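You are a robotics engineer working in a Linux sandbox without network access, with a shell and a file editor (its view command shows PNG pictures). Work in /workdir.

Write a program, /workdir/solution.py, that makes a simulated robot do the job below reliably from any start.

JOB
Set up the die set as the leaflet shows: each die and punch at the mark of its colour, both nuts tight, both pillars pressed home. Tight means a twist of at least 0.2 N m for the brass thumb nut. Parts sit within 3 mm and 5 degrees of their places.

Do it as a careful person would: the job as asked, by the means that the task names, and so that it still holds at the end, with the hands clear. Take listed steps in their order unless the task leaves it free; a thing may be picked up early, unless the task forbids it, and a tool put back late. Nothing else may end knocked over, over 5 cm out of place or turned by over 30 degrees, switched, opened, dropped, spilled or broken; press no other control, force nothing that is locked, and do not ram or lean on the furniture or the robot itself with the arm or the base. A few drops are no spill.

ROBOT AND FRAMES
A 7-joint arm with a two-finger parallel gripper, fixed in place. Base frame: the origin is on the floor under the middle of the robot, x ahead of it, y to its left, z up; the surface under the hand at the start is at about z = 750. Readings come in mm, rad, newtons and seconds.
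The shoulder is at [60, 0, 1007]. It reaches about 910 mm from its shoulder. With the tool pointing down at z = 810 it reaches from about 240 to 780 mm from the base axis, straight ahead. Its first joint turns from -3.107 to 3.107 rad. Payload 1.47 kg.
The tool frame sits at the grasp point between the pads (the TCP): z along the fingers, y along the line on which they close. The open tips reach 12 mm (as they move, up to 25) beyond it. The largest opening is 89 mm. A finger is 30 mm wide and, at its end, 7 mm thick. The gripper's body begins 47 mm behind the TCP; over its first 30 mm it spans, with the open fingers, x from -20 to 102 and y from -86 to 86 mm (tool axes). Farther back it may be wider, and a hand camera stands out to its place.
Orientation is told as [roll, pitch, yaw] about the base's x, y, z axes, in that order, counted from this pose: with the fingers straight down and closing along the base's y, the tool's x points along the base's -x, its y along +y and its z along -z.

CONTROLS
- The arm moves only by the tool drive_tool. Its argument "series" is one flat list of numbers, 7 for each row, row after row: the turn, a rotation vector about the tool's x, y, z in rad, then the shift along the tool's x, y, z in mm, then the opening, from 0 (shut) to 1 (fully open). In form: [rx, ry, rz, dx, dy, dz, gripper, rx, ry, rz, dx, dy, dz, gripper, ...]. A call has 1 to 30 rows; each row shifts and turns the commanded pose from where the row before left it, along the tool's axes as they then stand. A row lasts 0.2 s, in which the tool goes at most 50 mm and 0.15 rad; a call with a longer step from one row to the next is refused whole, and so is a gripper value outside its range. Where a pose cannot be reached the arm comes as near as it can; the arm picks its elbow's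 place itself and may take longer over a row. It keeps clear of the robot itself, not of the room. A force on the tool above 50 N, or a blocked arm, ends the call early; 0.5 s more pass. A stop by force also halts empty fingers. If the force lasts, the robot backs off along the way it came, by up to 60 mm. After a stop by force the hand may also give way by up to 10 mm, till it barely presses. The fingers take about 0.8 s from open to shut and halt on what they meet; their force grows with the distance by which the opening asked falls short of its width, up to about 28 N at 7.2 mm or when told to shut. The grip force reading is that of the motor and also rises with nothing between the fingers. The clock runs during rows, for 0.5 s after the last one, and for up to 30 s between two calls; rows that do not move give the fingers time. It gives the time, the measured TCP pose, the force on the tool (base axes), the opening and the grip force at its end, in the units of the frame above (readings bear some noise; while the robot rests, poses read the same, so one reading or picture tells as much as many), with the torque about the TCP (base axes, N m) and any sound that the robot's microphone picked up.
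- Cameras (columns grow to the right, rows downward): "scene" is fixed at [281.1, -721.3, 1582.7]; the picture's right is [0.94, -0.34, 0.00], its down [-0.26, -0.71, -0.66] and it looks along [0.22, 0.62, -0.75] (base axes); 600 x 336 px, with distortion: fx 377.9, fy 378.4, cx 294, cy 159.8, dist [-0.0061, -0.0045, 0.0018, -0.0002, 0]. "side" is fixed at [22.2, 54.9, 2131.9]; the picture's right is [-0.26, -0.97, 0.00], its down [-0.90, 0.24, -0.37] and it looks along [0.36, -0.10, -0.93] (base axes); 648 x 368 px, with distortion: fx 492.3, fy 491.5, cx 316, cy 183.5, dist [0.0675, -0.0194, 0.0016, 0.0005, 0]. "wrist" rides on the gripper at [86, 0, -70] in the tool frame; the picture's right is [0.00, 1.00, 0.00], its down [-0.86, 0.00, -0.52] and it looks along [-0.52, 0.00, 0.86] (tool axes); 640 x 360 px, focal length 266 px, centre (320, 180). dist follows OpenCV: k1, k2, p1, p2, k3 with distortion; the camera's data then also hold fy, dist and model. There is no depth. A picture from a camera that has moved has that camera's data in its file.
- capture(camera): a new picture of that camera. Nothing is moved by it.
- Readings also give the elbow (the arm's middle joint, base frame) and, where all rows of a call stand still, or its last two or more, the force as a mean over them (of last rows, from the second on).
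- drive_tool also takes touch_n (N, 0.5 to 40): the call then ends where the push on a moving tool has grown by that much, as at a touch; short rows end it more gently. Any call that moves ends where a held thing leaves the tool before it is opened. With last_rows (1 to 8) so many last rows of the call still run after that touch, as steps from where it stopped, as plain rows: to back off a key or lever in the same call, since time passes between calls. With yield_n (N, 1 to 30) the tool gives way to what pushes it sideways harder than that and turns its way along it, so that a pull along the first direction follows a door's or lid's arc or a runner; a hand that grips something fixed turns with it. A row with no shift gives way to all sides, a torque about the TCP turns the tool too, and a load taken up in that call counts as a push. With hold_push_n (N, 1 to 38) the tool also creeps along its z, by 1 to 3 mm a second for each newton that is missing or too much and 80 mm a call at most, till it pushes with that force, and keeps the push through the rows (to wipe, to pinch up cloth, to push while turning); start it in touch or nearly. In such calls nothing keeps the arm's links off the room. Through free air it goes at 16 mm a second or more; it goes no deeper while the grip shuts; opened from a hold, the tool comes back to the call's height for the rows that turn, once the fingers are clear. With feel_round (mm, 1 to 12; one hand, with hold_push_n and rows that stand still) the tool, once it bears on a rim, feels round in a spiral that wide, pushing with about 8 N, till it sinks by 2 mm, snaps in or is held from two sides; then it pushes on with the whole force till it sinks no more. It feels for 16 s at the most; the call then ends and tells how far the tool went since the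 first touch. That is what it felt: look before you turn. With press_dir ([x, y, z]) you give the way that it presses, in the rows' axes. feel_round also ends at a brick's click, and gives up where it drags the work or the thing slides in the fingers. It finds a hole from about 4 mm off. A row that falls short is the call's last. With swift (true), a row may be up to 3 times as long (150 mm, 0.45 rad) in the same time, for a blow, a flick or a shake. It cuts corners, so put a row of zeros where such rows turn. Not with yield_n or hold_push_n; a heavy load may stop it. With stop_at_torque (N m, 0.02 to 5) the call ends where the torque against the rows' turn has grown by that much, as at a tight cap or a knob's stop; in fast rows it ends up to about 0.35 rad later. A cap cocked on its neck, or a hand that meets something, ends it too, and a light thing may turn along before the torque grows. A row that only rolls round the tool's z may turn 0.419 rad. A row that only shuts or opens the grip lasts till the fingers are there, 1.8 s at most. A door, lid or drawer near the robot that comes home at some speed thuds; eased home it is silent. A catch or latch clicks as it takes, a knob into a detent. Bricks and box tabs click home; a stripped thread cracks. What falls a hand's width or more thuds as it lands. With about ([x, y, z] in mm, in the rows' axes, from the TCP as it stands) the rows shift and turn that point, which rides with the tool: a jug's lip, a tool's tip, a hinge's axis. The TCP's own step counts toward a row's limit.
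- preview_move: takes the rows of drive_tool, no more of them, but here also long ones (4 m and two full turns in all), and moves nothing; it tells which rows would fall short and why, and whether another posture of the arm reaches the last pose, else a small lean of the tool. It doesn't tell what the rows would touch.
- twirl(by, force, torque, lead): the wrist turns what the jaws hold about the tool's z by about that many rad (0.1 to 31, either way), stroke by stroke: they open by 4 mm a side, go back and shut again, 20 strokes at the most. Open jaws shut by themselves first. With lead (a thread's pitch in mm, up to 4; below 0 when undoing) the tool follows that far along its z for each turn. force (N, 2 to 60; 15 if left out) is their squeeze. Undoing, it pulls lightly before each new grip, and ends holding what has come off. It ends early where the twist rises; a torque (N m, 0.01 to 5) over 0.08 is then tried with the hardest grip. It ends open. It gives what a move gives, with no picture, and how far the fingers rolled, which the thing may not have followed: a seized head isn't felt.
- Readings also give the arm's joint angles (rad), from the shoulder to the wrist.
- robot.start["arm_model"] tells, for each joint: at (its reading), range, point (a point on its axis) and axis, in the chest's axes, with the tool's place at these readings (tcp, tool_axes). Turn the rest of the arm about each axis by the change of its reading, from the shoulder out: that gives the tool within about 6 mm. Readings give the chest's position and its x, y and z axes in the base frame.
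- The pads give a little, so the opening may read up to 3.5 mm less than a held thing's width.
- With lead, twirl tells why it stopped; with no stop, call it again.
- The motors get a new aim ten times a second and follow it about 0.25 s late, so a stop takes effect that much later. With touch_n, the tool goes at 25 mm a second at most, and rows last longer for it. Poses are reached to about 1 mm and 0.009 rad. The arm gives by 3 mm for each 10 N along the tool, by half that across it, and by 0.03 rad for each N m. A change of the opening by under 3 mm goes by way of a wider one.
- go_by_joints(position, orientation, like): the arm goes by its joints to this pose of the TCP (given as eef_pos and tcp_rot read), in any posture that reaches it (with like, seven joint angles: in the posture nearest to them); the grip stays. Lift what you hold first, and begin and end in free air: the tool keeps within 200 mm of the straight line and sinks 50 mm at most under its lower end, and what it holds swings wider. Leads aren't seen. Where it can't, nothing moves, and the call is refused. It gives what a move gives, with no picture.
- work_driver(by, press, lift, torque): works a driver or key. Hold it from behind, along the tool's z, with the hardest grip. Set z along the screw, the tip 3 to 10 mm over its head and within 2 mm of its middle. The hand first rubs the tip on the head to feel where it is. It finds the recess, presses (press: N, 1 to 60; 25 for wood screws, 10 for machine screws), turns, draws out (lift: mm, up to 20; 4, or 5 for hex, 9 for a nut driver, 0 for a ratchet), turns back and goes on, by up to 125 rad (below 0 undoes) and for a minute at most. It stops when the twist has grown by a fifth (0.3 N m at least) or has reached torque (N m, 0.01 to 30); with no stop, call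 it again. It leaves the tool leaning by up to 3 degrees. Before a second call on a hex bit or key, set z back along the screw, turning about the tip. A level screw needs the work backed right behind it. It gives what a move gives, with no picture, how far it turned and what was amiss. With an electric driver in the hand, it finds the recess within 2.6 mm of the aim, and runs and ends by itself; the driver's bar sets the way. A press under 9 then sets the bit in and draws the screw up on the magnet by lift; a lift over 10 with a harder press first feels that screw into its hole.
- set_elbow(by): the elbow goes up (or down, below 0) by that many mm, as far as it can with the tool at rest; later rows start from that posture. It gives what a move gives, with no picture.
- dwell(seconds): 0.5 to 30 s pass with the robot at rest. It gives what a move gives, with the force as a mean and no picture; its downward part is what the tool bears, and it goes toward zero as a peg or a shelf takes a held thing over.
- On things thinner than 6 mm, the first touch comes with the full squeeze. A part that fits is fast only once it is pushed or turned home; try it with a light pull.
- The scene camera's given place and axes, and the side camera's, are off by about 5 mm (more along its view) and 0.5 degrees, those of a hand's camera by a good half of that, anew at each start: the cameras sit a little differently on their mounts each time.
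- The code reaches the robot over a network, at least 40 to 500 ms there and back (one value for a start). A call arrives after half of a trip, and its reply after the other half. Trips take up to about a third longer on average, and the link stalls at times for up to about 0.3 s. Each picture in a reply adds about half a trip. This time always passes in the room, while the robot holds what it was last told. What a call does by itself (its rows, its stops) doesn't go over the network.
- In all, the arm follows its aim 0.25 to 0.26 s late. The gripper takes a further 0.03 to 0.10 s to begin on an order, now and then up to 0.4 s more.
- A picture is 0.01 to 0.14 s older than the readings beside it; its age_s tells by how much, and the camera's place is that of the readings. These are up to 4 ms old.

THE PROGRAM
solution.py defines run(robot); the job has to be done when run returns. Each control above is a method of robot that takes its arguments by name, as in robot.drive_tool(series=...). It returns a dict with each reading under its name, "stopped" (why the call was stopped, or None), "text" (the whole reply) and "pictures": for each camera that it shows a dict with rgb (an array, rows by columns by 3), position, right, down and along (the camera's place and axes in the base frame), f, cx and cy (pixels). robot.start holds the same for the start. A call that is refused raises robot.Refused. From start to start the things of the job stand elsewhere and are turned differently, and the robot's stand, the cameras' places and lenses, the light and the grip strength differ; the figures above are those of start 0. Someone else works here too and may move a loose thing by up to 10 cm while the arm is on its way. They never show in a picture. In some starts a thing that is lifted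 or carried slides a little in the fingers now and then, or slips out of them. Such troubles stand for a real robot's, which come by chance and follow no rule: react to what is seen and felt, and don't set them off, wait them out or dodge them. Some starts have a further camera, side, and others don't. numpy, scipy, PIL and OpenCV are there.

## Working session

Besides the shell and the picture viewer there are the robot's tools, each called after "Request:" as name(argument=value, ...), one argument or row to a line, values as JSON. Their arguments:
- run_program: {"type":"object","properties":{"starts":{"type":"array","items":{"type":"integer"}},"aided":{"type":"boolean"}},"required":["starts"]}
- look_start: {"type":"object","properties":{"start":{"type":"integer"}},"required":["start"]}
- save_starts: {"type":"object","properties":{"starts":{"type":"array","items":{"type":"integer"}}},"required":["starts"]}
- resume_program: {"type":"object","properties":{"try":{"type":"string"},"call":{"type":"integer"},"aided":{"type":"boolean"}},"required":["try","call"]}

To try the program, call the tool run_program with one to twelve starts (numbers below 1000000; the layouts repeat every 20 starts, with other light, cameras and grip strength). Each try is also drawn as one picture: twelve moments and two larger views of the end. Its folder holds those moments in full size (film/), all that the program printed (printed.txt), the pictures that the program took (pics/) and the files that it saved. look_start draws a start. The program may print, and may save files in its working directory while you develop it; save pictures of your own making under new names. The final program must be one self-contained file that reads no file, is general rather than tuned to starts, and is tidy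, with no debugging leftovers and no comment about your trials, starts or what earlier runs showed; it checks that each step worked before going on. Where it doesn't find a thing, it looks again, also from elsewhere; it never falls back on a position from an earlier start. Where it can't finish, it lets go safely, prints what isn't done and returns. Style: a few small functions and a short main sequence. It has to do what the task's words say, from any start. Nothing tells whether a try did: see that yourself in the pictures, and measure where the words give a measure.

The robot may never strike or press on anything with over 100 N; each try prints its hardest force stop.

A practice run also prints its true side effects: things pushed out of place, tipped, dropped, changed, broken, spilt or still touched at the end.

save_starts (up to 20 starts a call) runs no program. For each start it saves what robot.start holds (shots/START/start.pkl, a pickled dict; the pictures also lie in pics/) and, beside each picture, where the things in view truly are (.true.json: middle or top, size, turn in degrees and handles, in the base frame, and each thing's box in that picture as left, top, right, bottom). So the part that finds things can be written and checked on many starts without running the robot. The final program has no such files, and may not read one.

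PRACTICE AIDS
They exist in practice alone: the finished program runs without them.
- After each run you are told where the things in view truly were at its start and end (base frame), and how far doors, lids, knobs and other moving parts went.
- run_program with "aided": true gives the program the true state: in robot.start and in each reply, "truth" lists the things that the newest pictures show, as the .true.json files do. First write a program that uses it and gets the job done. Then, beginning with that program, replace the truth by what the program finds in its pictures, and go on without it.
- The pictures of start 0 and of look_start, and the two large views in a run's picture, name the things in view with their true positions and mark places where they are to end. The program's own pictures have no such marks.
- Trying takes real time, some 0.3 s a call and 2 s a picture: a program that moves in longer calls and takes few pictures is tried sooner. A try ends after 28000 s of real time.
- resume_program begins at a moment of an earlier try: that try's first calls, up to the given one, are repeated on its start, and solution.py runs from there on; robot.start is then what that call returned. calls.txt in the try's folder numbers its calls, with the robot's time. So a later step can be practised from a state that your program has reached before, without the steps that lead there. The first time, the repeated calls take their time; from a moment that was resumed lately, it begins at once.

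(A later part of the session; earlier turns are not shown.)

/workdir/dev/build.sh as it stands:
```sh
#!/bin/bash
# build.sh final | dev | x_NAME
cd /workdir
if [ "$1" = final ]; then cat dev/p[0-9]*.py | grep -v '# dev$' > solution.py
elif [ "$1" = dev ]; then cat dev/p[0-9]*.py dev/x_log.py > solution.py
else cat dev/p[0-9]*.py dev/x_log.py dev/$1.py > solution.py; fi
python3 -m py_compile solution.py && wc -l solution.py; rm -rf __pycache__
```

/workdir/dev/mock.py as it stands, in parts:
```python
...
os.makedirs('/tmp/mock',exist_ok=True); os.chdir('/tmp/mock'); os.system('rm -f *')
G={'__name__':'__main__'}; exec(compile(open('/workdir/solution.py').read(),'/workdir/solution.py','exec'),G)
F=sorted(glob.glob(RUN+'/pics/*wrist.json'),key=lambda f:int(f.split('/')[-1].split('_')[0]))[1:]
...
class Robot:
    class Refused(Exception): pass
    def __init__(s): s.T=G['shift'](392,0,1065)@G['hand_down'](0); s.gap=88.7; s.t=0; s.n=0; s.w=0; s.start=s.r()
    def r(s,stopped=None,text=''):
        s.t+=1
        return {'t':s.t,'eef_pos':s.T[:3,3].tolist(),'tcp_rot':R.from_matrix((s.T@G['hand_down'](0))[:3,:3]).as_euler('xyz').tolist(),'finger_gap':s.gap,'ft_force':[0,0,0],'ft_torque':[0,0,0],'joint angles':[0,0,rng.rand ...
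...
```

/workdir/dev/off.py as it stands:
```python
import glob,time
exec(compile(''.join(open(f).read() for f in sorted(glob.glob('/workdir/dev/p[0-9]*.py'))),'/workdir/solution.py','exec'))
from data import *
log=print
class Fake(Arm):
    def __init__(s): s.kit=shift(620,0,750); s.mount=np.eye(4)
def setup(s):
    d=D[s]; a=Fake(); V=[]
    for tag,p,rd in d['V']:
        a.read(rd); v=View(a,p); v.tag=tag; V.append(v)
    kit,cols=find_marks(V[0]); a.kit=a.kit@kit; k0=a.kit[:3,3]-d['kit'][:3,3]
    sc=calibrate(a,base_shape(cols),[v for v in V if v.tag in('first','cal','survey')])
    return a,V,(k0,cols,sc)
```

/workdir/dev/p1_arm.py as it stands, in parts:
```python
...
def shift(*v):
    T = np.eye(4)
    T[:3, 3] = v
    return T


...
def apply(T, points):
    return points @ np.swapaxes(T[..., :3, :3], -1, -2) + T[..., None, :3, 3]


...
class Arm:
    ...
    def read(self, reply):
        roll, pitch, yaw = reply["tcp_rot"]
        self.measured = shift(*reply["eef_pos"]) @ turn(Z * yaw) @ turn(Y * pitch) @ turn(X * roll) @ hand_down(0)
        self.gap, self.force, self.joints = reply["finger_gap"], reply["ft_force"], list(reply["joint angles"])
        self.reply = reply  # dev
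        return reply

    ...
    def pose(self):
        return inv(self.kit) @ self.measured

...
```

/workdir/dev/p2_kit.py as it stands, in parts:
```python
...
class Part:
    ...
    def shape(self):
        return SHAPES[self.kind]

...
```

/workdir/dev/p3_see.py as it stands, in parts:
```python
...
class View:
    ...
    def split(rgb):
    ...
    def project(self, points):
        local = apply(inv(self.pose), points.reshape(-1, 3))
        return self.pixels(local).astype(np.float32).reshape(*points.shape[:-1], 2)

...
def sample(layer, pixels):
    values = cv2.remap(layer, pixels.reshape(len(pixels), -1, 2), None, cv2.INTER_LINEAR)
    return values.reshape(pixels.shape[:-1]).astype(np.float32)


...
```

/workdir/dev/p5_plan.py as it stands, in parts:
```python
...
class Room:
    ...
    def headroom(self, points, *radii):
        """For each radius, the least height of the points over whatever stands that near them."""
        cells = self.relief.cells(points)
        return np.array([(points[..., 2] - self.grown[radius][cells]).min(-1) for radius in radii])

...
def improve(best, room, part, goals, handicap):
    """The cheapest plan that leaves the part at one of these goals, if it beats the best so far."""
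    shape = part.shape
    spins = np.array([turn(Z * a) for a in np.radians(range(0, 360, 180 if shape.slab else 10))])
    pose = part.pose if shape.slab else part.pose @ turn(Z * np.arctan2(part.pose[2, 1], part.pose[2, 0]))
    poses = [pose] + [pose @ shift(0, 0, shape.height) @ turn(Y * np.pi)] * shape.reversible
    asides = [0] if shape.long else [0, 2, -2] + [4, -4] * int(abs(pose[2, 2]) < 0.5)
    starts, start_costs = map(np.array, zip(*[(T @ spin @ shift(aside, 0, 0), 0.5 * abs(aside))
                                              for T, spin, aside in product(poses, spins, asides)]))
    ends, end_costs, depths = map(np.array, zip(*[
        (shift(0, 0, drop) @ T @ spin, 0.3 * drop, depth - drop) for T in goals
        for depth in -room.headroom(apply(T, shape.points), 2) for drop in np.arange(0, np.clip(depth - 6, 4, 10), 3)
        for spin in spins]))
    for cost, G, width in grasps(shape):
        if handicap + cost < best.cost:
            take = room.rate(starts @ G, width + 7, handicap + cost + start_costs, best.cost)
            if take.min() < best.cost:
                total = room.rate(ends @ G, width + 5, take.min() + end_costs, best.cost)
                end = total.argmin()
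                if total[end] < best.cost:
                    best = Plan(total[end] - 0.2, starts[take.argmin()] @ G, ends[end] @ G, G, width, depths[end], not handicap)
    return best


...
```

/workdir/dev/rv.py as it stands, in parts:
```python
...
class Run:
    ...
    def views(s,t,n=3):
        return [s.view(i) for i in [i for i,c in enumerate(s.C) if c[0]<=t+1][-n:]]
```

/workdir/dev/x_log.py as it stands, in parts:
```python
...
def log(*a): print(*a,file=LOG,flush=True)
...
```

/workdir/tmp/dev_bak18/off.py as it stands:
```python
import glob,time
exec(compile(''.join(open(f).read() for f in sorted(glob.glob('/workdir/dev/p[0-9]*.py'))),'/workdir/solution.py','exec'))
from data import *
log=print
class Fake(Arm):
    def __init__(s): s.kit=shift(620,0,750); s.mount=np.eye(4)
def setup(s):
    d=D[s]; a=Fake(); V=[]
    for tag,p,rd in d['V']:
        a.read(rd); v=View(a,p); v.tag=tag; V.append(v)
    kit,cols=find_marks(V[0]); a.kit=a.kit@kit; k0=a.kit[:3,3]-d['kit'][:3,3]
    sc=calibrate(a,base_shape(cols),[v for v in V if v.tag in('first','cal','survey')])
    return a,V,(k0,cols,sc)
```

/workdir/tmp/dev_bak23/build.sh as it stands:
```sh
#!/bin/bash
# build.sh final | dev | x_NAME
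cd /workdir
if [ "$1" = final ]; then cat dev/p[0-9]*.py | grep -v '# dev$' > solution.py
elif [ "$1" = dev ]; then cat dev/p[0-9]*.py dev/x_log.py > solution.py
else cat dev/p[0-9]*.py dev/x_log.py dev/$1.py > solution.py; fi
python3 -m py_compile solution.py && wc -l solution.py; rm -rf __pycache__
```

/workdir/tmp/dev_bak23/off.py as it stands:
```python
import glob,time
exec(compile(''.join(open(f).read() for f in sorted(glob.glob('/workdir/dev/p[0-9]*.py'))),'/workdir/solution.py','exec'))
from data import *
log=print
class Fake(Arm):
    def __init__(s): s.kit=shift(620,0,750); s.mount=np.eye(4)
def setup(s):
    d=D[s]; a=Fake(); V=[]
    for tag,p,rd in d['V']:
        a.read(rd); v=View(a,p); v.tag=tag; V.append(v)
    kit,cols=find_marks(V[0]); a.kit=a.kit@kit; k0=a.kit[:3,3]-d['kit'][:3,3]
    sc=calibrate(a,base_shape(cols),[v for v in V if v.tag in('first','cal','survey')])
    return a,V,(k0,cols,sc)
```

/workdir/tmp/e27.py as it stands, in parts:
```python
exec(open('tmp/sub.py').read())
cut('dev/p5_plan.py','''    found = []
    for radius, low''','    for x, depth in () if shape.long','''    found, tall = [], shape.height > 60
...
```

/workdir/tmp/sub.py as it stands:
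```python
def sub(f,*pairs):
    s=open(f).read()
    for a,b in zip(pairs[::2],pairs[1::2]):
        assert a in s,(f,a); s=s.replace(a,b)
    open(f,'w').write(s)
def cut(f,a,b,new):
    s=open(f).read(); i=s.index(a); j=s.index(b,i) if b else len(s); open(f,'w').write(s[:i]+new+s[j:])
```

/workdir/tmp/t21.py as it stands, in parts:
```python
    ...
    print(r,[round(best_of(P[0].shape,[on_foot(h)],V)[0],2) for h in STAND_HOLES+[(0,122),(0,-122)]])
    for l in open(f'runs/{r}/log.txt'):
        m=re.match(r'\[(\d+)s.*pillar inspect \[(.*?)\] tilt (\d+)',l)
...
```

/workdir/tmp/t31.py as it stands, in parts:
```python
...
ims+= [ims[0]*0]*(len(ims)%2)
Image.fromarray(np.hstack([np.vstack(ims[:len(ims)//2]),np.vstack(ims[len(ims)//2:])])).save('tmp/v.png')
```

```bash
cd /workdir && cat > tmp/e28.py <<'EOF'
exec(open('tmp/sub.py').read())
cut('dev/p5_plan.py','    ends, end_costs, depths = map','    for cost, G, width in grasps','''    ends, end_costs, depths = map(np.array, zip(*[
        (shift(0, 0, drop) @ T, 0.3 * drop + depth * bool(shape.long and handicap), depth - drop)
        for goal in goals for T in goal @ spins
        for depth in -room.headroom(apply(T, shape.points), 2) for drop in np.arange(0, np.clip(depth - 6, 4, 10), 3)]))
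''')
EOF
python3 tmp/e28.py; dev/build.sh dev; ps aux | grep mock | head -3; OMP_NUM_THREADS=1 timeout 400 python3 -u dev/mock.py; tail -5 /tmp/mock/log.txt | cut -c1-150
```

```text
1340 solution.py
agent    17412  0.0  0.0   4320  2660 ?        S    20:58   0:00 grep mock
  lumps blue [([-115.0, 190.0, 37.0], {'die': 0.87, 'punch': 0.58}), ([35.0, 310.0, 58.0], {'die': 0.4, 'punch': 0.81}), ([-38.0, -55.0, 30.0], {'die'
  lumps dark [([-78.0, -154.0, 21.0], {'spacer': 0.75}), ([77.0, -54.0, 21.0], {'spacer': 0.69}), ([141.0, 172.0, 53.0], {'spacer': 0.33})]
   close [ 77. -54.  21.] {'spacer': 0.64}
  round yellow die 0.81
[61s p27 cpu55 wall53] yellow die inspect [-211.   165.5   12.6] tilt 90Traceback (most recent call last):
  File "/workdir/dev/mock.py", line 55, in <module>
    t=time.time(); G['run'](rob); print('calls',rob.t,'pictures',rob.n,round(time.time()-t),'s')
                   ~~~~~~~~^^^^^
  File "/workdir/solution.py", line 1303, in run
    assemble(bench, bench.survey())
    ~~~~~~~~^^^^^^^^^^^^^^^^^^^^^^^
  File "/workdir/solution.py", line 1297, in assemble
    attempt(bench, min(waiting, key=lambda part: part.troubles // 3))
    ~~~~~~~^^^^^^^^^^^^^^^^^^^^^^^^^^^^^^^^^^^^^^^^^^^^^^^^^^^^^^^^^^
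  File "/workdir/solution.py", line 1278, in attempt
    advance(bench, part)
    ~~~~~~~^^^^^^^^^^^^^
  File "/workdir/solution.py", line 1272, in advance
    relocate(bench, part)
    ~~~~~~~~^^^^^^^^^^^^^
  File "/workdir/solution.py", line 1251, in relocate
    if plan := plan_for(part):
               ~~~~~~~~^^^^^^
  File "/workdir/solution.py", line 1246, in plan_for
    return make_plan(Room(bench.arm, bench.others(mover, *without)), mover, aside=mover.kind != part.kind)
  File "/workdir/solution.py", line 896, in make_plan
    plan = improve(plan, room, part, goals, handicap) if goals else plan
           ~~~~~~~^^^^^^^^^^^^^^^^^^^^^^^^^^^^^^^^^^^
  File "/workdir/solution.py", line 875, in improve
    for cost, G, width in grasps(shape):
                          ~~~~~~^^^^^^^
  File "/workdir/solution.py", line 833, in grasps
    middles = range(low + 15, high - 15, 10) or [(low + high) / 2]
              ~~~~~^^^^^^^^^^^^^^^^^^^^^^^^^
TypeError: 'float' object cannot be interpreted as an integer
```

```bash
cd /workdir && sed -i 's|middles = range(low + 15, high - 15, 10) or \[(low + high) / 2\]|middles = range(low + 15, high - 15, 10) if high - low > 50 else [(low + high) / 2]|' dev/p5_plan.py; dev/build.sh dev; OMP_NUM_THREADS=1 timeout 500 python3 -u dev/mock.py; dev/build.sh x_drop; cat > /tmp/m2.py <<'EOF'
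s=open('/workdir/dev/mock.py').read().replace("s.start=s.r()","s.start=s.r(); s.start['pictures']={'scene':{'position':[281.1,0,0]}}")
exec(s)
EOF
OMP_NUM_THREADS=1 timeout 300 python3 -u /tmp/m2.py
```

```text
1340 solution.py
yellow die: the grip missed
yellow die: the grip missed
The die set is put together.
calls 571 pictures 95 115 s
1374 solution.py
RESULT 0 True 0
pillar: the grip missed
RESULT 1 True 1
RESULT 2 True 0
RESULT 3 True 0
calls 160 pictures 30 60 s
```

Request:
run_program(
  starts=[63,72,83,84,85,86,87,88,89,90],
  aided=true,
)

```text
start 63: the program ran to its end; ended at 1426 s after 823 calls; force stops 0; side effects: none; picture: runs/024_start63/film.png
truly, at the start (base frame, mm): red die middle [563.0, 199.0, 777.0], turned 52.0 degrees; stripper sleeve middle [581.0, -107.0, 774.0], turned 89.0 degrees; red punch middle [697.0, 160.0, 788.0], turned -90.0 degrees; yellow die middle [472.0, 62.0, 777.0], turned 67.0 degrees; stripper sleeve middle [579.0, 24.0, 774.0], turned 71.0 degrees; yellow punch middle [628.0, 333.0, 764.0], turned 171.0 degrees; green die middle [562.0, 326.0, 765.0], turned 178.0 degrees; stripper sleeve middle [766.0, 324.0, 760.0], turned 150.0 degrees; green punch middle [723.0, 112.0, 788.0], turned -121.0 degrees; blue die middle [534.0, 134.0, 777.0], turned -113.0 degrees; stripper sleeve middle [535.0, 83.0, 774.0], turned -86.0 degrees; blue punch middle [652.0, 189.0, 788.0], turned 89.0 degrees; guide plate middle [524.0, -377.0, 778.0], turned -90.0 degrees; spacer ring middle [751.0, -355.0, 771.0], turned 65.0 degrees; spacer ring middle [476.0, -45.0, 771.0], turned 5.0 degrees; striker plate middle [524.0, -95.0, 791.0], turned -90.0 degrees
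truly, at the end (base frame, mm): red die middle [563.0, 199.0, 777.0], turned 51.0 degrees; stripper sleeve middle [581.0, -107.0, 774.0], turned 89.0 degrees; red punch middle [697.0, 160.0, 788.0], turned -90.0 degrees; yellow die middle [472.0, 62.0, 777.0], turned 67.0 degrees; stripper sleeve middle [579.0, 24.0, 774.0], turned 71.0 degrees; yellow punch middle [628.0, 333.0, 764.0], turned 171.0 degrees; green die middle [562.0, 326.0, 765.0], turned 178.0 degrees; stripper sleeve middle [766.0, 324.0, 760.0], turned 150.0 degrees; green punch middle [723.0, 112.0, 788.0], turned -121.0 degrees; blue die middle [534.0, 134.0, 777.0], turned -113.0 degrees; stripper sleeve middle [535.0, 83.0, 774.0], turned -86.0 degrees; blue punch middle [652.0, 189.0, 788.0], turned 89.0 degrees; guide plate middle [524.0, -377.0, 778.0], turned -90.0 degrees; spacer ring middle [751.0, -355.0, 771.0], turned 65.0 degrees; spacer ring middle [476.0, -45.0, 771.0], turned 5.0 degrees; striker plate middle [524.0, -95.0, 791.0], turned -90.0 degrees
RESULT 0 True 0
pillar: it is not to be found
pillar: it is not to be found
pillar: it is not to be found
RESULT 1 False 3
pillar: it is not to be found
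pillar: it is not fast
RESULT 2 True 2

start 72: the program ran to its end; ended at 2327 s after 1238 calls; force stops 0; side effects: none; picture: runs/024_start72/film.png
truly, at the start (base frame, mm): red die middle [527.0, 315.0, 777.0], turned -90.0 degrees; stripper sleeve middle [784.0, 333.0, 760.0], turned -94.0 degrees; red punch middle [660.0, 270.0, 771.0], turned 4.0 degrees; yellow die middle [446.0, 240.0, 765.0], turned -65.0 degrees; stripper sleeve middle [585.0, -38.0, 774.0], turned -1.0 degrees; yellow punch middle [584.0, 371.0, 788.0], turned -105.0 degrees; green die middle [439.0, 335.0, 762.0], turned 89.0 degrees; stripper sleeve middle [663.0, 434.0, 760.0], turned 10.0 degrees; green punch middle [697.0, 205.0, 788.0], turned -90.0 degrees; blue die middle [545.0, 275.0, 777.0], turned 95.0 degrees; stripper sleeve middle [487.0, 207.0, 774.0], turned -5.0 degrees; blue punch middle [697.0, 315.0, 788.0], turned -90.0 degrees; guide plate middle [524.0, -277.0, 778.0], turned -90.0 degrees; spacer ring middle [576.0, -129.0, 771.0], turned -74.0 degrees; spacer ring middle [427.0, -293.0, 759.0], turned -22.0 degrees; striker plate middle [524.0, 5.0, 791.0], turned -90.0 degrees
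truly, at the end (base frame, mm): red die middle [527.0, 315.0, 777.0], turned -90.0 degrees; stripper sleeve middle [784.0, 333.0, 760.0], turned -94.0 degrees; red punch middle [660.0, 270.0, 771.0], turned 4.0 degrees; yellow die middle [446.0, 240.0, 765.0], turned -65.0 degrees; stripper sleeve middle [585.0, -38.0, 774.0], turned -1.0 degrees; yellow punch middle [584.0, 371.0, 788.0], turned -105.0 degrees; green die middle [439.0, 335.0, 762.0], turned 89.0 degrees; stripper sleeve middle [663.0, 434.0, 760.0], turned 10.0 degrees; green punch middle [697.0, 205.0, 788.0], turned -90.0 degrees; blue die middle [545.0, 275.0, 777.0], turned 95.0 degrees; stripper sleeve middle [487.0, 207.0, 774.0], turned -5.0 degrees; blue punch middle [697.0, 315.0, 788.0], turned -90.0 degrees; guide plate middle [524.0, -277.0, 778.0], turned -90.0 degrees; spacer ring middle [576.0, -129.0, 771.0], turned -74.0 degrees; spacer ring middle [427.0, -293.0, 759.0], turned -22.0 degrees; striker plate middle [524.0, 5.0, 791.0], turned -90.0 degrees
RESULT 0 True 0
pillar: it is not to be found
RESULT 1 True 1
pillar: it is not to be found
pillar: it is not to be found
pillar: it is not to be found
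RESULT 2 False 3
pillar: there is no room to grip it
pillar: it is not to be found
pillar: it is not to be found
RESULT 3 False 3

start 83: the program ran to its end; ended at 1028 s after 499 calls; force stops 0; side effects: none; picture: runs/024_start83/film.png
truly, at the start (base frame, mm): red die middle [563.0, 199.0, 777.0], turned 51.0 degrees; stripper sleeve middle [581.0, -107.0, 774.0], turned 89.0 degrees; red punch middle [697.0, 160.0, 788.0], turned -90.0 degrees; yellow die middle [472.0, 62.0, 777.0], turned 67.0 degrees; stripper sleeve middle [579.0, 24.0, 774.0], turned 71.0 degrees; yellow punch middle [628.0, 333.0, 764.0], turned 171.0 degrees; green die middle [562.0, 326.0, 765.0], turned 178.0 degrees; stripper sleeve middle [766.0, 324.0, 760.0], turned 150.0 degrees; green punch middle [723.0, 112.0, 788.0], turned -121.0 degrees; blue die middle [534.0, 134.0, 777.0], turned -113.0 degrees; stripper sleeve middle [535.0, 83.0, 774.0], turned -86.0 degrees; blue punch middle [652.0, 189.0, 788.0], turned 89.0 degrees; guide plate middle [524.0, -377.0, 778.0], turned -90.0 degrees; spacer ring middle [751.0, -355.0, 771.0], turned 65.0 degrees; spacer ring middle [476.0, -45.0, 771.0], turned 5.0 degrees; striker plate middle [524.0, -95.0, 791.0], turned -90.0 degrees
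truly, at the end (base frame, mm): red die middle [563.0, 199.0, 777.0], turned 51.0 degrees; stripper sleeve middle [581.0, -107.0, 774.0], turned 89.0 degrees; red punch middle [697.0, 160.0, 788.0], turned -90.0 degrees; yellow die middle [472.0, 62.0, 777.0], turned 67.0 degrees; stripper sleeve middle [579.0, 24.0, 774.0], turned 71.0 degrees; yellow punch middle [628.0, 333.0, 764.0], turned 171.0 degrees; green die middle [562.0, 326.0, 765.0], turned 178.0 degrees; stripper sleeve middle [766.0, 324.0, 760.0], turned 150.0 degrees; green punch middle [723.0, 112.0, 788.0], turned -121.0 degrees; blue die middle [534.0, 134.0, 777.0], turned -113.0 degrees; stripper sleeve middle [535.0, 83.0, 774.0], turned -86.0 degrees; blue punch middle [652.0, 189.0, 788.0], turned 89.0 degrees; guide plate middle [524.0, -377.0, 778.0], turned -90.0 degrees; spacer ring middle [751.0, -355.0, 771.0], turned 65.0 degrees; spacer ring middle [476.0, -45.0, 771.0], turned 5.0 degrees; striker plate middle [524.0, -95.0, 791.0], turned -90.0 degrees
RESULT 0 True 0
pillar: it would not go in
RESULT 1 True 1
pillar: there is no room to grip it
pillar: there is no room to grip it
pillar: it is not to be found
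RESULT 2 False 3
pillar: the arm fell short
RESULT 3 True 1

start 84: the program ran to its end; ended at 1835 s after 1029 calls; force stops 0; side effects: none; picture: runs/024_start84/film.png
truly, at the start (base frame, mm): red die middle [582.0, 230.0, 777.0], turned -50.0 degrees; stripper sleeve middle [450.0, 126.0, 762.0], turned -65.0 degrees; red punch middle [784.0, 184.0, 776.0], turned -108.0 degrees; yellow die middle [576.0, 6.0, 777.0], turned 32.0 degrees; stripper sleeve middle [581.0, 145.0, 774.0], turned 56.0 degrees; yellow punch middle [756.0, 265.0, 788.0], turned -17.0 degrees; green die middle [489.0, 274.0, 777.0], turned 0.0 degrees; stripper sleeve middle [457.0, 328.0, 762.0], turned 22.0 degrees; green punch middle [689.0, 76.0, 788.0], turned -154.0 degrees; blue die middle [507.0, 155.0, 777.0], turned 129.0 degrees; stripper sleeve middle [616.0, 82.0, 774.0], turned -148.0 degrees; blue punch middle [735.0, 221.0, 788.0], turned 20.0 degrees; guide plate middle [524.0, -377.0, 778.0], turned -90.0 degrees; spacer ring middle [525.0, -69.0, 771.0], turned -166.0 degrees; spacer ring middle [736.0, -215.0, 771.0], turned -104.0 degrees; striker plate middle [429.0, -97.0, 777.0], turned 81.0 degrees
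truly, at the end (base frame, mm): red die middle [582.0, 230.0, 777.0], turned -50.0 degrees; stripper sleeve middle [450.0, 126.0, 762.0], turned -65.0 degrees; red punch middle [784.0, 184.0, 776.0], turned -108.0 degrees; yellow die middle [576.0, 6.0, 777.0], turned 32.0 degrees; stripper sleeve middle [581.0, 145.0, 774.0], turned 56.0 degrees; yellow punch middle [756.0, 265.0, 788.0], turned -17.0 degrees; green die middle [489.0, 274.0, 777.0], turned 0.0 degrees; stripper sleeve middle [457.0, 328.0, 762.0], turned 22.0 degrees; green punch middle [689.0, 76.0, 788.0], turned -154.0 degrees; blue die middle [507.0, 155.0, 777.0], turned 129.0 degrees; stripper sleeve middle [616.0, 82.0, 774.0], turned -148.0 degrees; blue punch middle [735.0, 221.0, 788.0], turned 20.0 degrees; guide plate middle [524.0, -377.0, 778.0], turned -90.0 degrees; spacer ring middle [525.0, -69.0, 771.0], turned -166.0 degrees; spacer ring middle [736.0, -215.0, 771.0], turned -104.0 degrees; striker plate middle [429.0, -97.0, 777.0], turned 81.0 degrees
pillar: it is not to be found
pillar: it is not to be found
pillar: it is not to be found
RESULT 0 False 3
RESULT 1 True 0
pillar: it is not to be found
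pillar: it is not to be found
pillar: it is not to be found
RESULT 3 False 3

start 85: the program ran to its end; ended at 1400 s after 790 calls; force stops 0; side effects: none; picture: runs/024_start85/film.png
truly, at the start (base frame, mm): red die middle [567.0, 248.0, 777.0], turned -16.0 degrees; stripper sleeve middle [738.0, 252.0, 774.0], turned -138.0 degrees; red punch middle [645.0, 166.0, 771.0], turned 62.0 degrees; yellow die middle [499.0, 127.0, 777.0], turned 105.0 degrees; stripper sleeve middle [581.0, 41.0, 774.0], turned 98.0 degrees; yellow punch middle [587.0, 299.0, 788.0], turned 102.0 degrees; green die middle [544.0, 388.0, 765.0], turned 166.0 degrees; stripper sleeve middle [769.0, 299.0, 762.0], turned 5.0 degrees; green punch middle [730.0, 134.0, 788.0], turned 17.0 degrees; blue die middle [431.0, 225.0, 762.0], turned 90.0 degrees; stripper sleeve middle [725.0, 367.0, 762.0], turned -100.0 degrees; blue punch middle [658.0, 278.0, 788.0], turned 45.0 degrees; guide plate middle [524.0, -327.0, 778.0], turned -90.0 degrees; spacer ring middle [731.0, -242.0, 771.0], turned -177.0 degrees; spacer ring middle [445.0, -341.0, 759.0], turned 84.0 degrees; striker plate middle [524.0, -45.0, 791.0], turned -90.0 degrees
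truly, at the end (base frame, mm): red die middle [567.0, 248.0, 777.0], turned -16.0 degrees; stripper sleeve middle [738.0, 252.0, 774.0], turned -138.0 degrees; red punch middle [645.0, 166.0, 771.0], turned 62.0 degrees; yellow die middle [499.0, 127.0, 777.0], turned 105.0 degrees; stripper sleeve middle [581.0, 41.0, 774.0], turned 98.0 degrees; yellow punch middle [587.0, 299.0, 788.0], turned 102.0 degrees; green die middle [544.0, 388.0, 765.0], turned 166.0 degrees; stripper sleeve middle [769.0, 299.0, 762.0], turned 5.0 degrees; green punch middle [730.0, 134.0, 788.0], turned 17.0 degrees; blue die middle [431.0, 225.0, 762.0], turned 90.0 degrees; stripper sleeve middle [725.0, 367.0, 762.0], turned -100.0 degrees; blue punch middle [658.0, 278.0, 788.0], turned 45.0 degrees; guide plate middle [524.0, -327.0, 778.0], turned -90.0 degrees; spacer ring middle [733.0, -241.0, 771.0], turned -171.0 degrees; spacer ring middle [445.0, -341.0, 759.0], turned 84.0 degrees; striker plate middle [524.0, -45.0, 791.0], turned -90.0 degrees
RESULT 0 True 0
pillar: it is not to be found
pillar: it is not to be found
pillar: stopped in row 5: the held thing left the tool; the commanded pose is now the measured one
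RESULT 1 False 3
pillar: the arm fell short
RESULT 2 True 1

start 86: the program ran to its end; ended at 1852 s after 947 calls; force stops 0; side effects: none; picture: runs/024_start86/film.png
truly, at the start (base frame, mm): red die middle [531.0, 244.0, 777.0], turned -91.0 degrees; stripper sleeve middle [591.0, 200.0, 774.0], turned 48.0 degrees; red punch middle [667.0, 166.0, 771.0], turned 3.0 degrees; yellow die middle [437.0, 74.0, 762.0], turned -88.0 degrees; stripper sleeve middle [692.0, 374.0, 762.0], turned 61.0 degrees; yellow punch middle [623.0, 380.0, 764.0], turned -114.0 degrees; green die middle [602.0, 303.0, 777.0], turned -85.0 degrees; stripper sleeve middle [507.0, 162.0, 774.0], turned 73.0 degrees; green punch middle [726.0, 148.0, 788.0], turned -142.0 degrees; blue die middle [441.0, 186.0, 763.0], turned -89.0 degrees; stripper sleeve middle [643.0, 307.0, 774.0], turned -180.0 degrees; blue punch middle [657.0, 246.0, 788.0], turned 11.0 degrees; guide plate middle [524.0, -327.0, 778.0], turned -90.0 degrees; spacer ring middle [449.0, -86.0, 759.0], turned 74.0 degrees; spacer ring middle [475.0, -133.0, 771.0], turned 172.0 degrees; striker plate middle [524.0, -45.0, 791.0], turned -90.0 degrees
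truly, at the end (base frame, mm): red die middle [531.0, 244.0, 777.0], turned -91.0 degrees; stripper sleeve middle [591.0, 200.0, 774.0], turned 49.0 degrees; red punch middle [667.0, 166.0, 771.0], turned 2.0 degrees; yellow die middle [437.0, 74.0, 762.0], turned -88.0 degrees; stripper sleeve middle [692.0, 374.0, 762.0], turned 61.0 degrees; yellow punch middle [623.0, 380.0, 764.0], turned -115.0 degrees; green die middle [602.0, 303.0, 777.0], turned -85.0 degrees; stripper sleeve middle [507.0, 162.0, 774.0], turned 74.0 degrees; green punch middle [726.0, 148.0, 788.0], turned -142.0 degrees; blue die middle [441.0, 186.0, 763.0], turned -89.0 degrees; stripper sleeve middle [643.0, 307.0, 774.0], turned -180.0 degrees; blue punch middle [657.0, 246.0, 788.0], turned 11.0 degrees; guide plate middle [524.0, -327.0, 778.0], turned -90.0 degrees; spacer ring middle [449.0, -86.0, 759.0], turned 74.0 degrees; spacer ring middle [475.0, -133.0, 771.0], turned 173.0 degrees; striker plate middle [524.0, -45.0, 791.0], turned -90.0 degrees
RESULT 0 True 0
RESULT 1 True 0
pillar: it is not to be found
pillar: it is not to be found
pillar: it is not to be found
RESULT 2 False 3
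pillar: it is not to be found
pillar: it would not go in
pillar: it is not fast
RESULT 3 False 3

start 87: the program ran to its end; ended at 1841 s after 1085 calls; force stops 0; side effects: none; picture: runs/024_start87/film.png
truly, at the start (base frame, mm): red die middle [527.0, 315.0, 777.0], turned -90.0 degrees; stripper sleeve middle [429.0, 211.0, 762.0], turned -80.0 degrees; red punch middle [697.0, 260.0, 788.0], turned -90.0 degrees; yellow die middle [498.0, 218.0, 777.0], turned -110.0 degrees; stripper sleeve middle [683.0, 422.0, 760.0], turned -177.0 degrees; yellow punch middle [775.0, 408.0, 759.0], turned -57.0 degrees; green die middle [544.0, 432.0, 763.0], turned -180.0 degrees; stripper sleeve middle [447.0, 62.0, 762.0], turned -113.0 degrees; green punch middle [691.0, 181.0, 788.0], turned -11.0 degrees; blue die middle [433.0, 279.0, 762.0], turned 90.0 degrees; stripper sleeve middle [645.0, 385.0, 774.0], turned -7.0 degrees; blue punch middle [753.0, 323.0, 788.0], turned -150.0 degrees; guide plate middle [524.0, -277.0, 778.0], turned -90.0 degrees; spacer ring middle [737.0, -231.0, 771.0], turned -88.0 degrees; spacer ring middle [575.0, -276.0, 771.0], turned 116.0 degrees; striker plate middle [431.0, -42.0, 781.0], turned 20.0 degrees
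truly, at the end (base frame, mm): red die middle [527.0, 315.0, 777.0], turned -90.0 degrees; stripper sleeve middle [429.0, 211.0, 762.0], turned -80.0 degrees; red punch middle [697.0, 260.0, 788.0], turned -90.0 degrees; yellow die middle [498.0, 218.0, 777.0], turned -110.0 degrees; stripper sleeve middle [683.0, 422.0, 760.0], turned -177.0 degrees; yellow punch middle [775.0, 408.0, 759.0], turned -57.0 degrees; green die middle [544.0, 432.0, 763.0], turned -180.0 degrees; stripper sleeve middle [447.0, 62.0, 762.0], turned -113.0 degrees; green punch middle [691.0, 181.0, 788.0], turned -11.0 degrees; blue die middle [433.0, 279.0, 762.0], turned 90.0 degrees; stripper sleeve middle [645.0, 385.0, 774.0], turned -7.0 degrees; blue punch middle [753.0, 323.0, 788.0], turned -150.0 degrees; guide plate middle [524.0, -277.0, 778.0], turned -90.0 degrees; spacer ring middle [737.0, -231.0, 771.0], turned -88.0 degrees; spacer ring middle [575.0, -276.0, 771.0], turned 116.0 degrees; striker plate middle [345.0, -19.0, 777.0], turned 16.0 degrees
RESULT 0 True 0
RESULT 1 True 0
pillar: it is not to be found
pillar: it is not to be found
pillar: it is not to be found
RESULT 2 False 3
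pillar: it is not to be found
pillar: it is not to be found
pillar: it is not to be found
RESULT 3 False 3

start 88: the program ran to its end; ended at 969 s after 587 calls; force stops 0; side effects: none; picture: runs/024_start88/film.png
truly, at the start (base frame, mm): red die middle [631.0, 268.0, 777.0], turned -41.0 degrees; stripper sleeve middle [549.0, -163.0, 774.0], turned 31.0 degrees; red punch middle [651.0, 163.0, 771.0], turned -143.0 degrees; yellow die middle [554.0, 139.0, 777.0], turned 20.0 degrees; stripper sleeve middle [439.0, 138.0, 762.0], turned -132.0 degrees; yellow punch middle [697.0, 363.0, 776.0], turned 139.0 degrees; green die middle [568.0, 349.0, 777.0], turned -179.0 degrees; stripper sleeve middle [644.0, 325.0, 774.0], turned -170.0 degrees; green punch middle [740.0, 138.0, 788.0], turned 69.0 degrees; blue die middle [527.0, 210.0, 777.0], turned -90.0 degrees; stripper sleeve middle [750.0, 302.0, 774.0], turned -147.0 degrees; blue punch middle [788.0, 227.0, 776.0], turned -93.0 degrees; guide plate middle [524.0, -327.0, 778.0], turned -90.0 degrees; spacer ring middle [435.0, -8.0, 759.0], turned 74.0 degrees; spacer ring middle [661.0, -272.0, 771.0], turned 111.0 degrees; striker plate middle [457.0, -86.0, 782.0], turned 10.0 degrees
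truly, at the end (base frame, mm): red die middle [631.0, 268.0, 777.0], turned -42.0 degrees; stripper sleeve middle [549.0, -163.0, 774.0], turned 30.0 degrees; red punch middle [651.0, 163.0, 771.0], turned -143.0 degrees; yellow die middle [554.0, 139.0, 777.0], turned 20.0 degrees; stripper sleeve middle [439.0, 138.0, 762.0], turned -132.0 degrees; yellow punch middle [697.0, 363.0, 776.0], turned 139.0 degrees; green die middle [568.0, 349.0, 777.0], turned -179.0 degrees; stripper sleeve middle [644.0, 325.0, 774.0], turned -170.0 degrees; green punch middle [740.0, 138.0, 788.0], turned 69.0 degrees; blue die middle [527.0, 210.0, 777.0], turned -90.0 degrees; stripper sleeve middle [750.0, 302.0, 774.0], turned -147.0 degrees; blue punch middle [788.0, 227.0, 776.0], turned -93.0 degrees; guide plate middle [524.0, -327.0, 778.0], turned -90.0 degrees; spacer ring middle [435.0, -8.0, 759.0], turned 74.0 degrees; spacer ring middle [661.0, -272.0, 771.0], turned 111.0 degrees; striker plate middle [457.0, -86.0, 782.0], turned 10.0 degrees
RESULT 0 True 0
pillar: it is not to be found
pillar: it is not to be found
pillar: it is not to be found
RESULT 1 False 3
pillar: the arm fell short
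pillar: the arm fell short
pillar: the arm fell short
RESULT 2 False 3

start 89: the program ran to its end; ended at 713 s after 318 calls; force stops 0; side effects: none; picture: runs/024_start89/film.png
truly, at the start (base frame, mm): red die middle [527.0, 215.0, 777.0], turned -90.0 degrees; stripper sleeve middle [781.0, 238.0, 760.0], turned 91.0 degrees; red punch middle [646.0, 177.0, 771.0], turned -84.0 degrees; yellow die middle [469.0, 119.0, 777.0], turned -162.0 degrees; stripper sleeve middle [479.0, 169.0, 774.0], turned -113.0 degrees; yellow punch middle [749.0, 337.0, 776.0], turned 178.0 degrees; green die middle [479.0, 241.0, 777.0], turned 127.0 degrees; stripper sleeve middle [581.0, 10.0, 774.0], turned -85.0 degrees; green punch middle [724.0, 96.0, 788.0], turned 103.0 degrees; blue die middle [527.0, 160.0, 777.0], turned -90.0 degrees; stripper sleeve middle [645.0, 287.0, 774.0], turned 142.0 degrees; blue punch middle [662.0, 224.0, 788.0], turned -152.0 degrees; guide plate middle [524.0, -377.0, 778.0], turned -90.0 degrees; spacer ring middle [655.0, -278.0, 771.0], turned -167.0 degrees; spacer ring middle [474.0, -151.0, 771.0], turned 107.0 degrees; striker plate middle [524.0, -95.0, 791.0], turned -90.0 degrees
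truly, at the end (base frame, mm): red die middle [527.0, 215.0, 777.0], turned -90.0 degrees; stripper sleeve middle [781.0, 238.0, 760.0], turned 91.0 degrees; red punch middle [646.0, 177.0, 771.0], turned -84.0 degrees; yellow die middle [469.0, 119.0, 777.0], turned -161.0 degrees; stripper sleeve middle [479.0, 169.0, 774.0], turned -113.0 degrees; yellow punch middle [749.0, 337.0, 776.0], turned 178.0 degrees; green die middle [479.0, 241.0, 777.0], turned 127.0 degrees; stripper sleeve middle [581.0, 10.0, 774.0], turned -85.0 degrees; green punch middle [724.0, 96.0, 788.0], turned 103.0 degrees; blue die middle [527.0, 160.0, 777.0], turned -90.0 degrees; stripper sleeve middle [645.0, 287.0, 774.0], turned 142.0 degrees; blue punch middle [662.0, 224.0, 788.0], turned -152.0 degrees; guide plate middle [524.0, -377.0, 778.0], turned -90.0 degrees; spacer ring middle [656.0, -279.0, 771.0], turned -167.0 degrees; spacer ring middle [474.0, -151.0, 771.0], turned 107.0 degrees; striker plate middle [524.0, -95.0, 791.0], turned -90.0 degrees
RESULT 0 True 0
RESULT 1 True 0
RESULT 2 True 0
pillar: the arm fell short
pillar: the arm fell short
pillar: the arm fell short
RESULT 3 False 3

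start 90: the program ran to its end; ended at 1632 s after 994 calls; force stops 0; side effects: none; picture: runs/024_start90/film.png
truly, at the start (base frame, mm): red die middle [527.0, 265.0, 777.0], turned -90.0 degrees; stripper sleeve middle [782.0, 245.0, 762.0], turned -46.0 degrees; red punch middle [734.0, 242.0, 771.0], turned -170.0 degrees; yellow die middle [474.0, 184.0, 777.0], turned -36.0 degrees; stripper sleeve middle [438.0, 364.0, 762.0], turned -66.0 degrees; yellow punch middle [655.0, 327.0, 788.0], turned -49.0 degrees; green die middle [435.0, 310.0, 765.0], turned 52.0 degrees; stripper sleeve middle [539.0, 344.0, 774.0], turned -79.0 degrees; green punch middle [652.0, 143.0, 788.0], turned 174.0 degrees; blue die middle [446.0, 260.0, 763.0], turned -92.0 degrees; stripper sleeve middle [607.0, 381.0, 760.0], turned -4.0 degrees; blue punch middle [647.0, 278.0, 788.0], turned -1.0 degrees; guide plate middle [524.0, -327.0, 778.0], turned -90.0 degrees; spacer ring middle [746.0, -288.0, 771.0], turned -12.0 degrees; spacer ring middle [432.0, -335.0, 759.0], turned 88.0 degrees; striker plate middle [425.0, 3.0, 780.0], turned -42.0 degrees
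truly, at the end (base frame, mm): red die middle [527.0, 265.0, 777.0], turned -90.0 degrees; stripper sleeve middle [782.0, 245.0, 762.0], turned -46.0 degrees; red punch middle [734.0, 242.0, 771.0], turned -170.0 degrees; yellow die middle [474.0, 184.0, 777.0], turned -36.0 degrees; stripper sleeve middle [438.0, 364.0, 762.0], turned -66.0 degrees; yellow punch middle [655.0, 327.0, 788.0], turned -49.0 degrees; green die middle [435.0, 310.0, 765.0], turned 52.0 degrees; stripper sleeve middle [539.0, 344.0, 774.0], turned -79.0 degrees; green punch middle [661.0, 173.0, 771.0], turned 166.0 degrees; blue die middle [446.0, 260.0, 763.0], turned -92.0 degrees; stripper sleeve middle [607.0, 381.0, 760.0], turned -4.0 degrees; blue punch middle [647.0, 278.0, 788.0], turned -1.0 degrees; guide plate middle [524.0, -327.0, 778.0], turned -90.0 degrees; spacer ring middle [746.0, -288.0, 771.0], turned -12.0 degrees; spacer ring middle [432.0, -335.0, 759.0], turned 88.0 degrees; striker plate middle [424.0, 3.0, 780.0], turned -42.0 degrees
pillar: stopped in row 3: the held thing left the tool; the commanded pose is now the measured one
RESULT 0 True 1
pillar: it is not to be found
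pillar: it is not to be found
pillar: it is not to be found
RESULT 1 False 3
pillar: the grip missed
pillar: it is not to be found
pillar: it is not to be found
RESULT 2 False 3
```

```bash
cd /workdir
cat > tmp/ev.sh <<'EOF'
#!/bin/bash
# ev.sh run : compact story
grep -E "EVENT|pillar inspect|plan |TROUBLE|RESULT|caught|down |roll \[|FLIPPED|felt" runs/$1/log.txt | sed -E 's/ p[0-9]+ cpu[0-9]* wall[0-9]*//; s/pillar inspect //; s/ F \[.*//; s/TROUBLE pillar /!/; s/\.[0-9]*( |\])/\1/g; s/  */ /g; s/\[ /[/g; s/ \]/]/g; s/it is not to be found/lost/; s/ w 14 pitch//; s/^ //; s/stopped in row.*held thing.*/dropped/' | tr '\n' ';' | sed 's/EVENT/\n */g'; echo
EOF
chmod +x tmp/ev.sh; for s in 63 72 83 84 85 86 87 88 89 90; do echo -n "== $s"; tmp/ev.sh 024_start$s; done
```

```text
== 63[245s] [35 -244 12] tilt 0;plan 0 15 lean 15 15 to [0 122 20] 1.0;
 * slide 16.26522694977595;plan 0 15 lean 15 15 to [0 122 20] 1.0;down 272 [0 -0 23];felt 293 [-1 1 15];felt 311 [-0 -1 13];caught [-3 2 1];[336s] [0 121 20] tilt 0;RESULT 0 True 0;[352s] [35 -314 12] tilt 0;plan 0 20 lean 20 20 to [-0 -122 20] 1.0;
 * drop [14 -204 110];!lost;!lost;!lost;RESULT 1 False 3;[1019s] [0 121 20] tilt 0;plan 0 0 lean 0 0 to [0 122 20] 1.0;SETUP TROUBLE dropped;!lost;[1292s] [-4 118 20] tilt 0;!it is not fast;[1407s] [-0 120 20] tilt 0;RESULT 2 True 2;
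== 72[176s] [35 -245 12] tilt 0;plan 0 5 lean 5 5 to [0 122 20] 1.0;
 * slide 24.01686602458277;plan 0 5 lean 5 5 to [0 122 20] 1.0;down 206 [-1 -0 31];felt 225 [-1 1 23];felt 244 [-0 1 21];caught [-3 2 0];[272s] [-0 123 20] tilt 0;RESULT 0 True 0;[290s] [35 -314 12] tilt 0;plan 0 10 lean 10 10 to [0 -122 20] 1.0;
 * drop [22 -247 110];!lost;[809s] [12 -241 22] tilt 92;plan 8 65 lean 29 65 to [0 -122 20] 1.0;down 849 [0 -0 8];[876s] [0 -123 20] tilt 0;RESULT 1 True 1;[892s] [-0 122 20] tilt 0;plan 0 0 lean 0 0 to [0 122 20] 1.0;
 * drop [11 2 110];!lost;!lost;!lost;RESULT 2 False 3;[1716s] [0 -123 20] tilt 0;plan 0 0 lean 0 0 to [0 -122 20] 1.0;
 * drop [9 -176 110];[1756s] [102 -393 10] tilt 92;!there is no room to grip it;!lost;!lost;RESULT 3 False 3;
== 83[165s] [34 -244 12] tilt 0;plan 0 15 lean 15 15 to [0 122 20] 1.0;
 * slide 16.826720867167268;plan 0 15 lean 15 15 to [0 122 20] 1.0;down 194 [0 -0 25];felt 216 [-0 1 17];felt 221 [-0 2 16];caught [-2 3 0];[248s] [-0 123 20] tilt 0;RESULT 0 True 0;[265s] [34 -314 12] tilt 0;plan 0 20 lean 20 20 to [-0 -122 20] 1.0;
 * drop [35 -315 74];[309s] [4 -372 25] tilt 92;plan 6 65 lean 27 65 to [0 -122 20] 1.0;down 346 [-0 0 19];felt 368 [0 0 15];felt 386 [0 1 12];caught [-0 -0 -0];down 414 [0 -0 0];!it would not go in;[436s] [1 -372 23] tilt 92;plan 8 65 lean 27 65 to [0 -122 20] 1.0;down 468 [-0 1 7];[493s] [-0 -121 20] tilt 0;RESULT 1 True 1;[508s] [-0 122 20] tilt 0;plan 0 0 lean 0 0 to [0 122 20] 1.0;
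 * drop [1 105 110];[548s] [154 -54 9] tilt 78;!there is no room to grip it;[573s] [103 -385 8] tilt 92;!there is no room to grip it;!lost;RESULT 2 False 3;[905s] [-0 -121 20] tilt 0;plan 0 0 lean 0 0 to [0 -122 20] 1.0;
 * drop [12 -189 110];!the arm fell short;[948s] [5 108 20] tilt 0;plan 0 0 lean 0 0 to [0 -122 20] 1.0;down 986 [0 0 -4];[1006s] [-2 -122 20] tilt 0;RESULT 3 True 1;
== 84[168s] [34 -314 12] tilt 0;plan 0 20 lean 20 20 to [0 122 20] 1.0;
 * drop [19 -83 110];!lost;!lost;!lost;RESULT 0 False 3;[857s] [35 -244 12] tilt 0;plan 0 15 lean 15 15 to [0 -122 20] 1.0;
 * drop [3 -143 110];[893s] [3 -153 22] tilt 92;plan 8 65 lean 29 65 to [0 -122 20] 1.0;down 933 [-0 -0 7];[956s] [0 -120 20] tilt 0;RESULT 1 True 0;[971s] [0 -121 20] tilt 0;plan 0 0 lean 0 0 to [0 -122 20] 1.0;
 * drop [31 -294 110];[1011s] [18 -279 25] tilt 92;plan 5 65 lean 27 65 to [-0 -122 20] 1.0;down 1056 [-0 -0 16];felt 1078 [1 3 11];felt 1096 [1 6 7];!lost;!lost;!lost;RESULT 3 False 3;
== 85[178s] [34 -245 12] tilt 0;plan 0 10 lean 10 10 to [0 122 20] 1.0;
 * drop [26 -154 110];[216s] [22 -158 18] tilt 79;plan 4 55 lean 26 55 to [-0 122 20] 1.0;down 254 [0 0 8];[276s] [-0 124 20] tilt 0;RESULT 0 True 0;[292s] [34 -314 12] tilt 0;plan 0 15 lean 15 15 to [0 -122 20] 1.0;
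 * drop [14 -201 110];!lost;!lost;[962s] [20 -202 30] tilt 89;plan 12 75 lean 17 17 to [-250 -178 10] -0.0;!dropped;RESULT 1 False 3;[998s] [-0 123 20] tilt 0;plan 0 0 lean 0 0 to [0 122 20] 1.0;
 * drop [29 -186 110];!the arm fell short;[1258s] [32 -200 22] tilt 92;plan 11 105 lean 13 13 to [-250 -132 10] -0.0;down 1295 [0 -1 1];[1320s] [-250 -133 10] tilt 92;plan 5 60 lean 32 60 to [-0 122 20] 1.0;down 1357 [0 0 8];[1380s] [0 121 20] tilt 0;RESULT 2 True 1;
== 86[177s] [35 -245 12] tilt 0;plan 0 10 lean 10 10 to [0 122 20] 1.0;
 * slide 23.90690544396918;plan 0 10 lean 10 10 to [0 122 20] 1.0;down 207 [-1 0 31];felt 229 [3 2 23];felt 244 [-4 0 22];caught [-3 2 -1];[272s] [-1 121 20] tilt 0;RESULT 0 True 0;[291s] [35 -315 12] tilt 0;plan 0 15 lean 15 15 to [0 -122 20] 1.0;
 * drop [0 -122 61];[334s] [0 -122 20] tilt 0;RESULT 1 True 0;[350s] [-2 122 20] tilt 0;plan 0 0 lean 0 0 to [0 122 20] 1.0;
 * drop [12 -4 110];!lost;!lost;!lost;RESULT 2 False 3;[1227s] [0 -122 20] tilt 0;plan 0 0 lean 0 0 to [0 -122 20] 1.0;
 * drop [0 -124 110];!lost;[1568s] [1 -126 44] tilt 98;plan 9 85 lean 16 7 to [-250 -138 10] -0.0;down 1602 [0 -0 8];felt 1625 [5 1 10];felt 1643 [5 1 10];caught [0 -0 -0];!it would not go in;[1768s] [-246 -146 9] tilt 88;plan 2 45 lean 43 45 to [0 -122 20] 1.0;down 1804 [0 -0 9];[1828s] [2 -118 20] tilt 0;!it is not fast;RESULT 3 False 3;
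== 87[257s] [34 -314 12] tilt 0;plan 0 10 lean 10 10 to [0 122 20] 1.0;
 * slide 26.270671253676994;plan 0 10 lean 10 10 to [0 122 20] 1.0;down 286 [0 -0 34];felt 308 [1 1 26];felt 311 [1 1 25];caught [-3 2 1];[336s] [1 122 20] tilt 0;RESULT 0 True 0;[351s] [34 -245 12] tilt 0;plan 0 5 lean 5 5 to [0 -122 20] 1.0;
 * drop [35 -315 65];[390s] [34 -314 12] tilt 0;plan 0 10 lean 10 10 to [0 -122 20] 1.0;down 415 [0 -0 7];[434s] [0 -122 20] tilt 0;RESULT 1 True 0;[448s] [1 122 20] tilt 0;plan 0 0 lean 0 0 to [0 122 20] 1.0;
 * drop [8 36 110];!lost;!lost;!lost;RESULT 2 False 3;[1153s] [0 -122 20] tilt 0;plan 0 0 lean 0 0 to [0 -122 20] 1.0;
 * drop [16 -212 110];!lost;!lost;!lost;RESULT 3 False 3;
== 88[170s] [34 -244 12] tilt 0;plan 0 10 lean 10 10 to [0 122 20] 1.0;
 * slide 10.912094287001192;plan 0 10 lean 10 10 to [0 122 20] 1.0;down 198 [0 0 18];felt 220 [0 1 10];[238s] [0 123 20] tilt 0;RESULT 0 True 0;[252s] [35 -314 12] tilt 0;plan 0 15 lean 15 15 to [0 -122 20] 1.0;
 * drop [32 -298 110];!lost;!lost;!lost;RESULT 1 False 3;[932s] [0 123 20] tilt 0;plan 0 0 lean 0 0 to [0 122 20] 1.0;
 * drop [33 -227 110];SETUP TROUBLE the arm fell short;!the arm fell short;!the arm fell short;!the arm fell short;RESULT 2 False 3;
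== 89[161s] [35 -244 12] tilt 0;plan 0 15 lean 15 15 to [0 122 20] 1.0;
 * slide 22.996364044759993;plan 0 15 lean 15 15 to [0 122 20] 1.0;down 189 [-0 -0 30];felt 210 [0 2 22];felt 228 [0 2 20];caught [-2 3 2];[254s] [0 123 20] tilt 0;RESULT 0 True 0;[271s] [34 -314 12] tilt 0;plan 0 20 lean 20 20 to [-0 -122 20] 1.0;
 * drop [0 -122 98];[310s] [6 -160 26] tilt 94;plan 8 65 lean 31 65 to [0 -122 20] 1.0;down 354 [0 -1 16];felt 376 [3 -1 12];felt 395 [3 -0 8];[463s] [9 -139 42] tilt 101;plan 3 50 lean 51 50 to [-0 -122 20] 1.0;down 494 [0 0 7];[517s] [-0 -124 20] tilt 0;RESULT 1 True 0;[531s] [0 123 20] tilt 0;plan 0 0 lean 0 0 to [0 122 20] 1.0;
 * drop [29 -187 110];[572s] [27 -221 22] tilt 92;plan 6 65 lean 27 65 to [-0 122 20] 1.0;down 617 [-0 0 9];[640s] [-0 121 20] tilt 0;RESULT 2 True 0;[676s] [-0 -124 20] tilt 0;plan 0 0 lean 0 0 to [0 -122 20] 1.0;
 * drop [16 -212 110];!the arm fell short;!the arm fell short;!the arm fell short;RESULT 3 False 3;
== 90[183s] [35 -244 12] tilt 0;plan 0 10 lean 10 10 to [0 122 20] 1.0;
 * drop [0 120 110];[222s] [19 168 27] tilt 92;plan 9 65 lean 29 65 to [-0 122 20] 1.0;!dropped;[261s] [17 170 22] tilt 92;plan 14 105 lean 16 13 to [-120 292 22] -0.0;down 296 [0 0 0];[317s] [-122 291 22] tilt 92;plan 4 60 lean 32 60 to [-0 122 20] 1.0;down 347 [-0 0 8];[370s] [-0 122 20] tilt 0;RESULT 0 True 1;[386s] [35 -314 12] tilt 0;plan 0 15 lean 15 15 to [0 -122 20] 1.0;
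 * drop [31 -294 110];!lost;!lost;!lost;RESULT 1 False 3;[1084s] [-0 121 20] tilt 0;plan 0 0 lean 0 0 to [0 122 20] 1.0;
 * drop [0 122 80];[1118s] [-169 348 43] tilt 101;plan 4 55 lean 47 55 to [0 122 20] 1.0;!the grip missed;!lost;!lost;RESULT 2 False 3;
```

```bash
cd /workdir && cat > tmp/ortho.py <<'EOF'
import sys,re; sys.path.insert(0,'dev')
from rv import *
def ortho(V,z=19,sc=0.85,xr=(230,-260),yr=(280,-470)):
    g=np.stack(np.meshgrid(np.arange(*xr,-1/sc),np.arange(*yr,-1/sc),[z],indexing='ij'),-1)[:,:,0]
    best=np.zeros(g.shape[:2]); im=np.zeros(g.shape,np.uint8)
    for v in V:
        p=v.project(g); w=sample(cv2.erode(v.clear,np.ones((9,9))),p)/norm((g-v.pose[:3,3])*(1,1,.3),axis=-1)
        c=cv2.remap(np.asarray(v.rgb),p,None,cv2.INTER_LINEAR); m=w>best; im[m]=c[m]; best[m]=w[m]
    return im
def lost_times(r):
    L=open(f'runs/{r}/log.txt').read().split('\n'); out=[]; new=False
    for i,l in enumerate(L):
        if 'EVENT' in l: new=True
        if new and 'not to be found' in l: out.append(float(L[i+1].split()[1])); new=False
    return out
if __name__=='__main__':
    ims=[]
    for s in sys.argv[1:]:
        r='024_start'+s; R=Run(r)
        for t in lost_times(r):
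            im=ortho(R.views(t,16)); cv2.putText(im,f'{s} t{t:.0f}',(5,18),0,.6,(255,0,255),2); ims.append(im)
    ims+=[ims[0]*0]*(len(ims)%2)
    Image.fromarray(np.vstack([np.hstack(ims[i:i+2]) for i in range(0,len(ims),2)])).save('tmp/v.png')
EOF
python3 tmp/ortho.py 63 72 83 85
```

```text
(no output)
```

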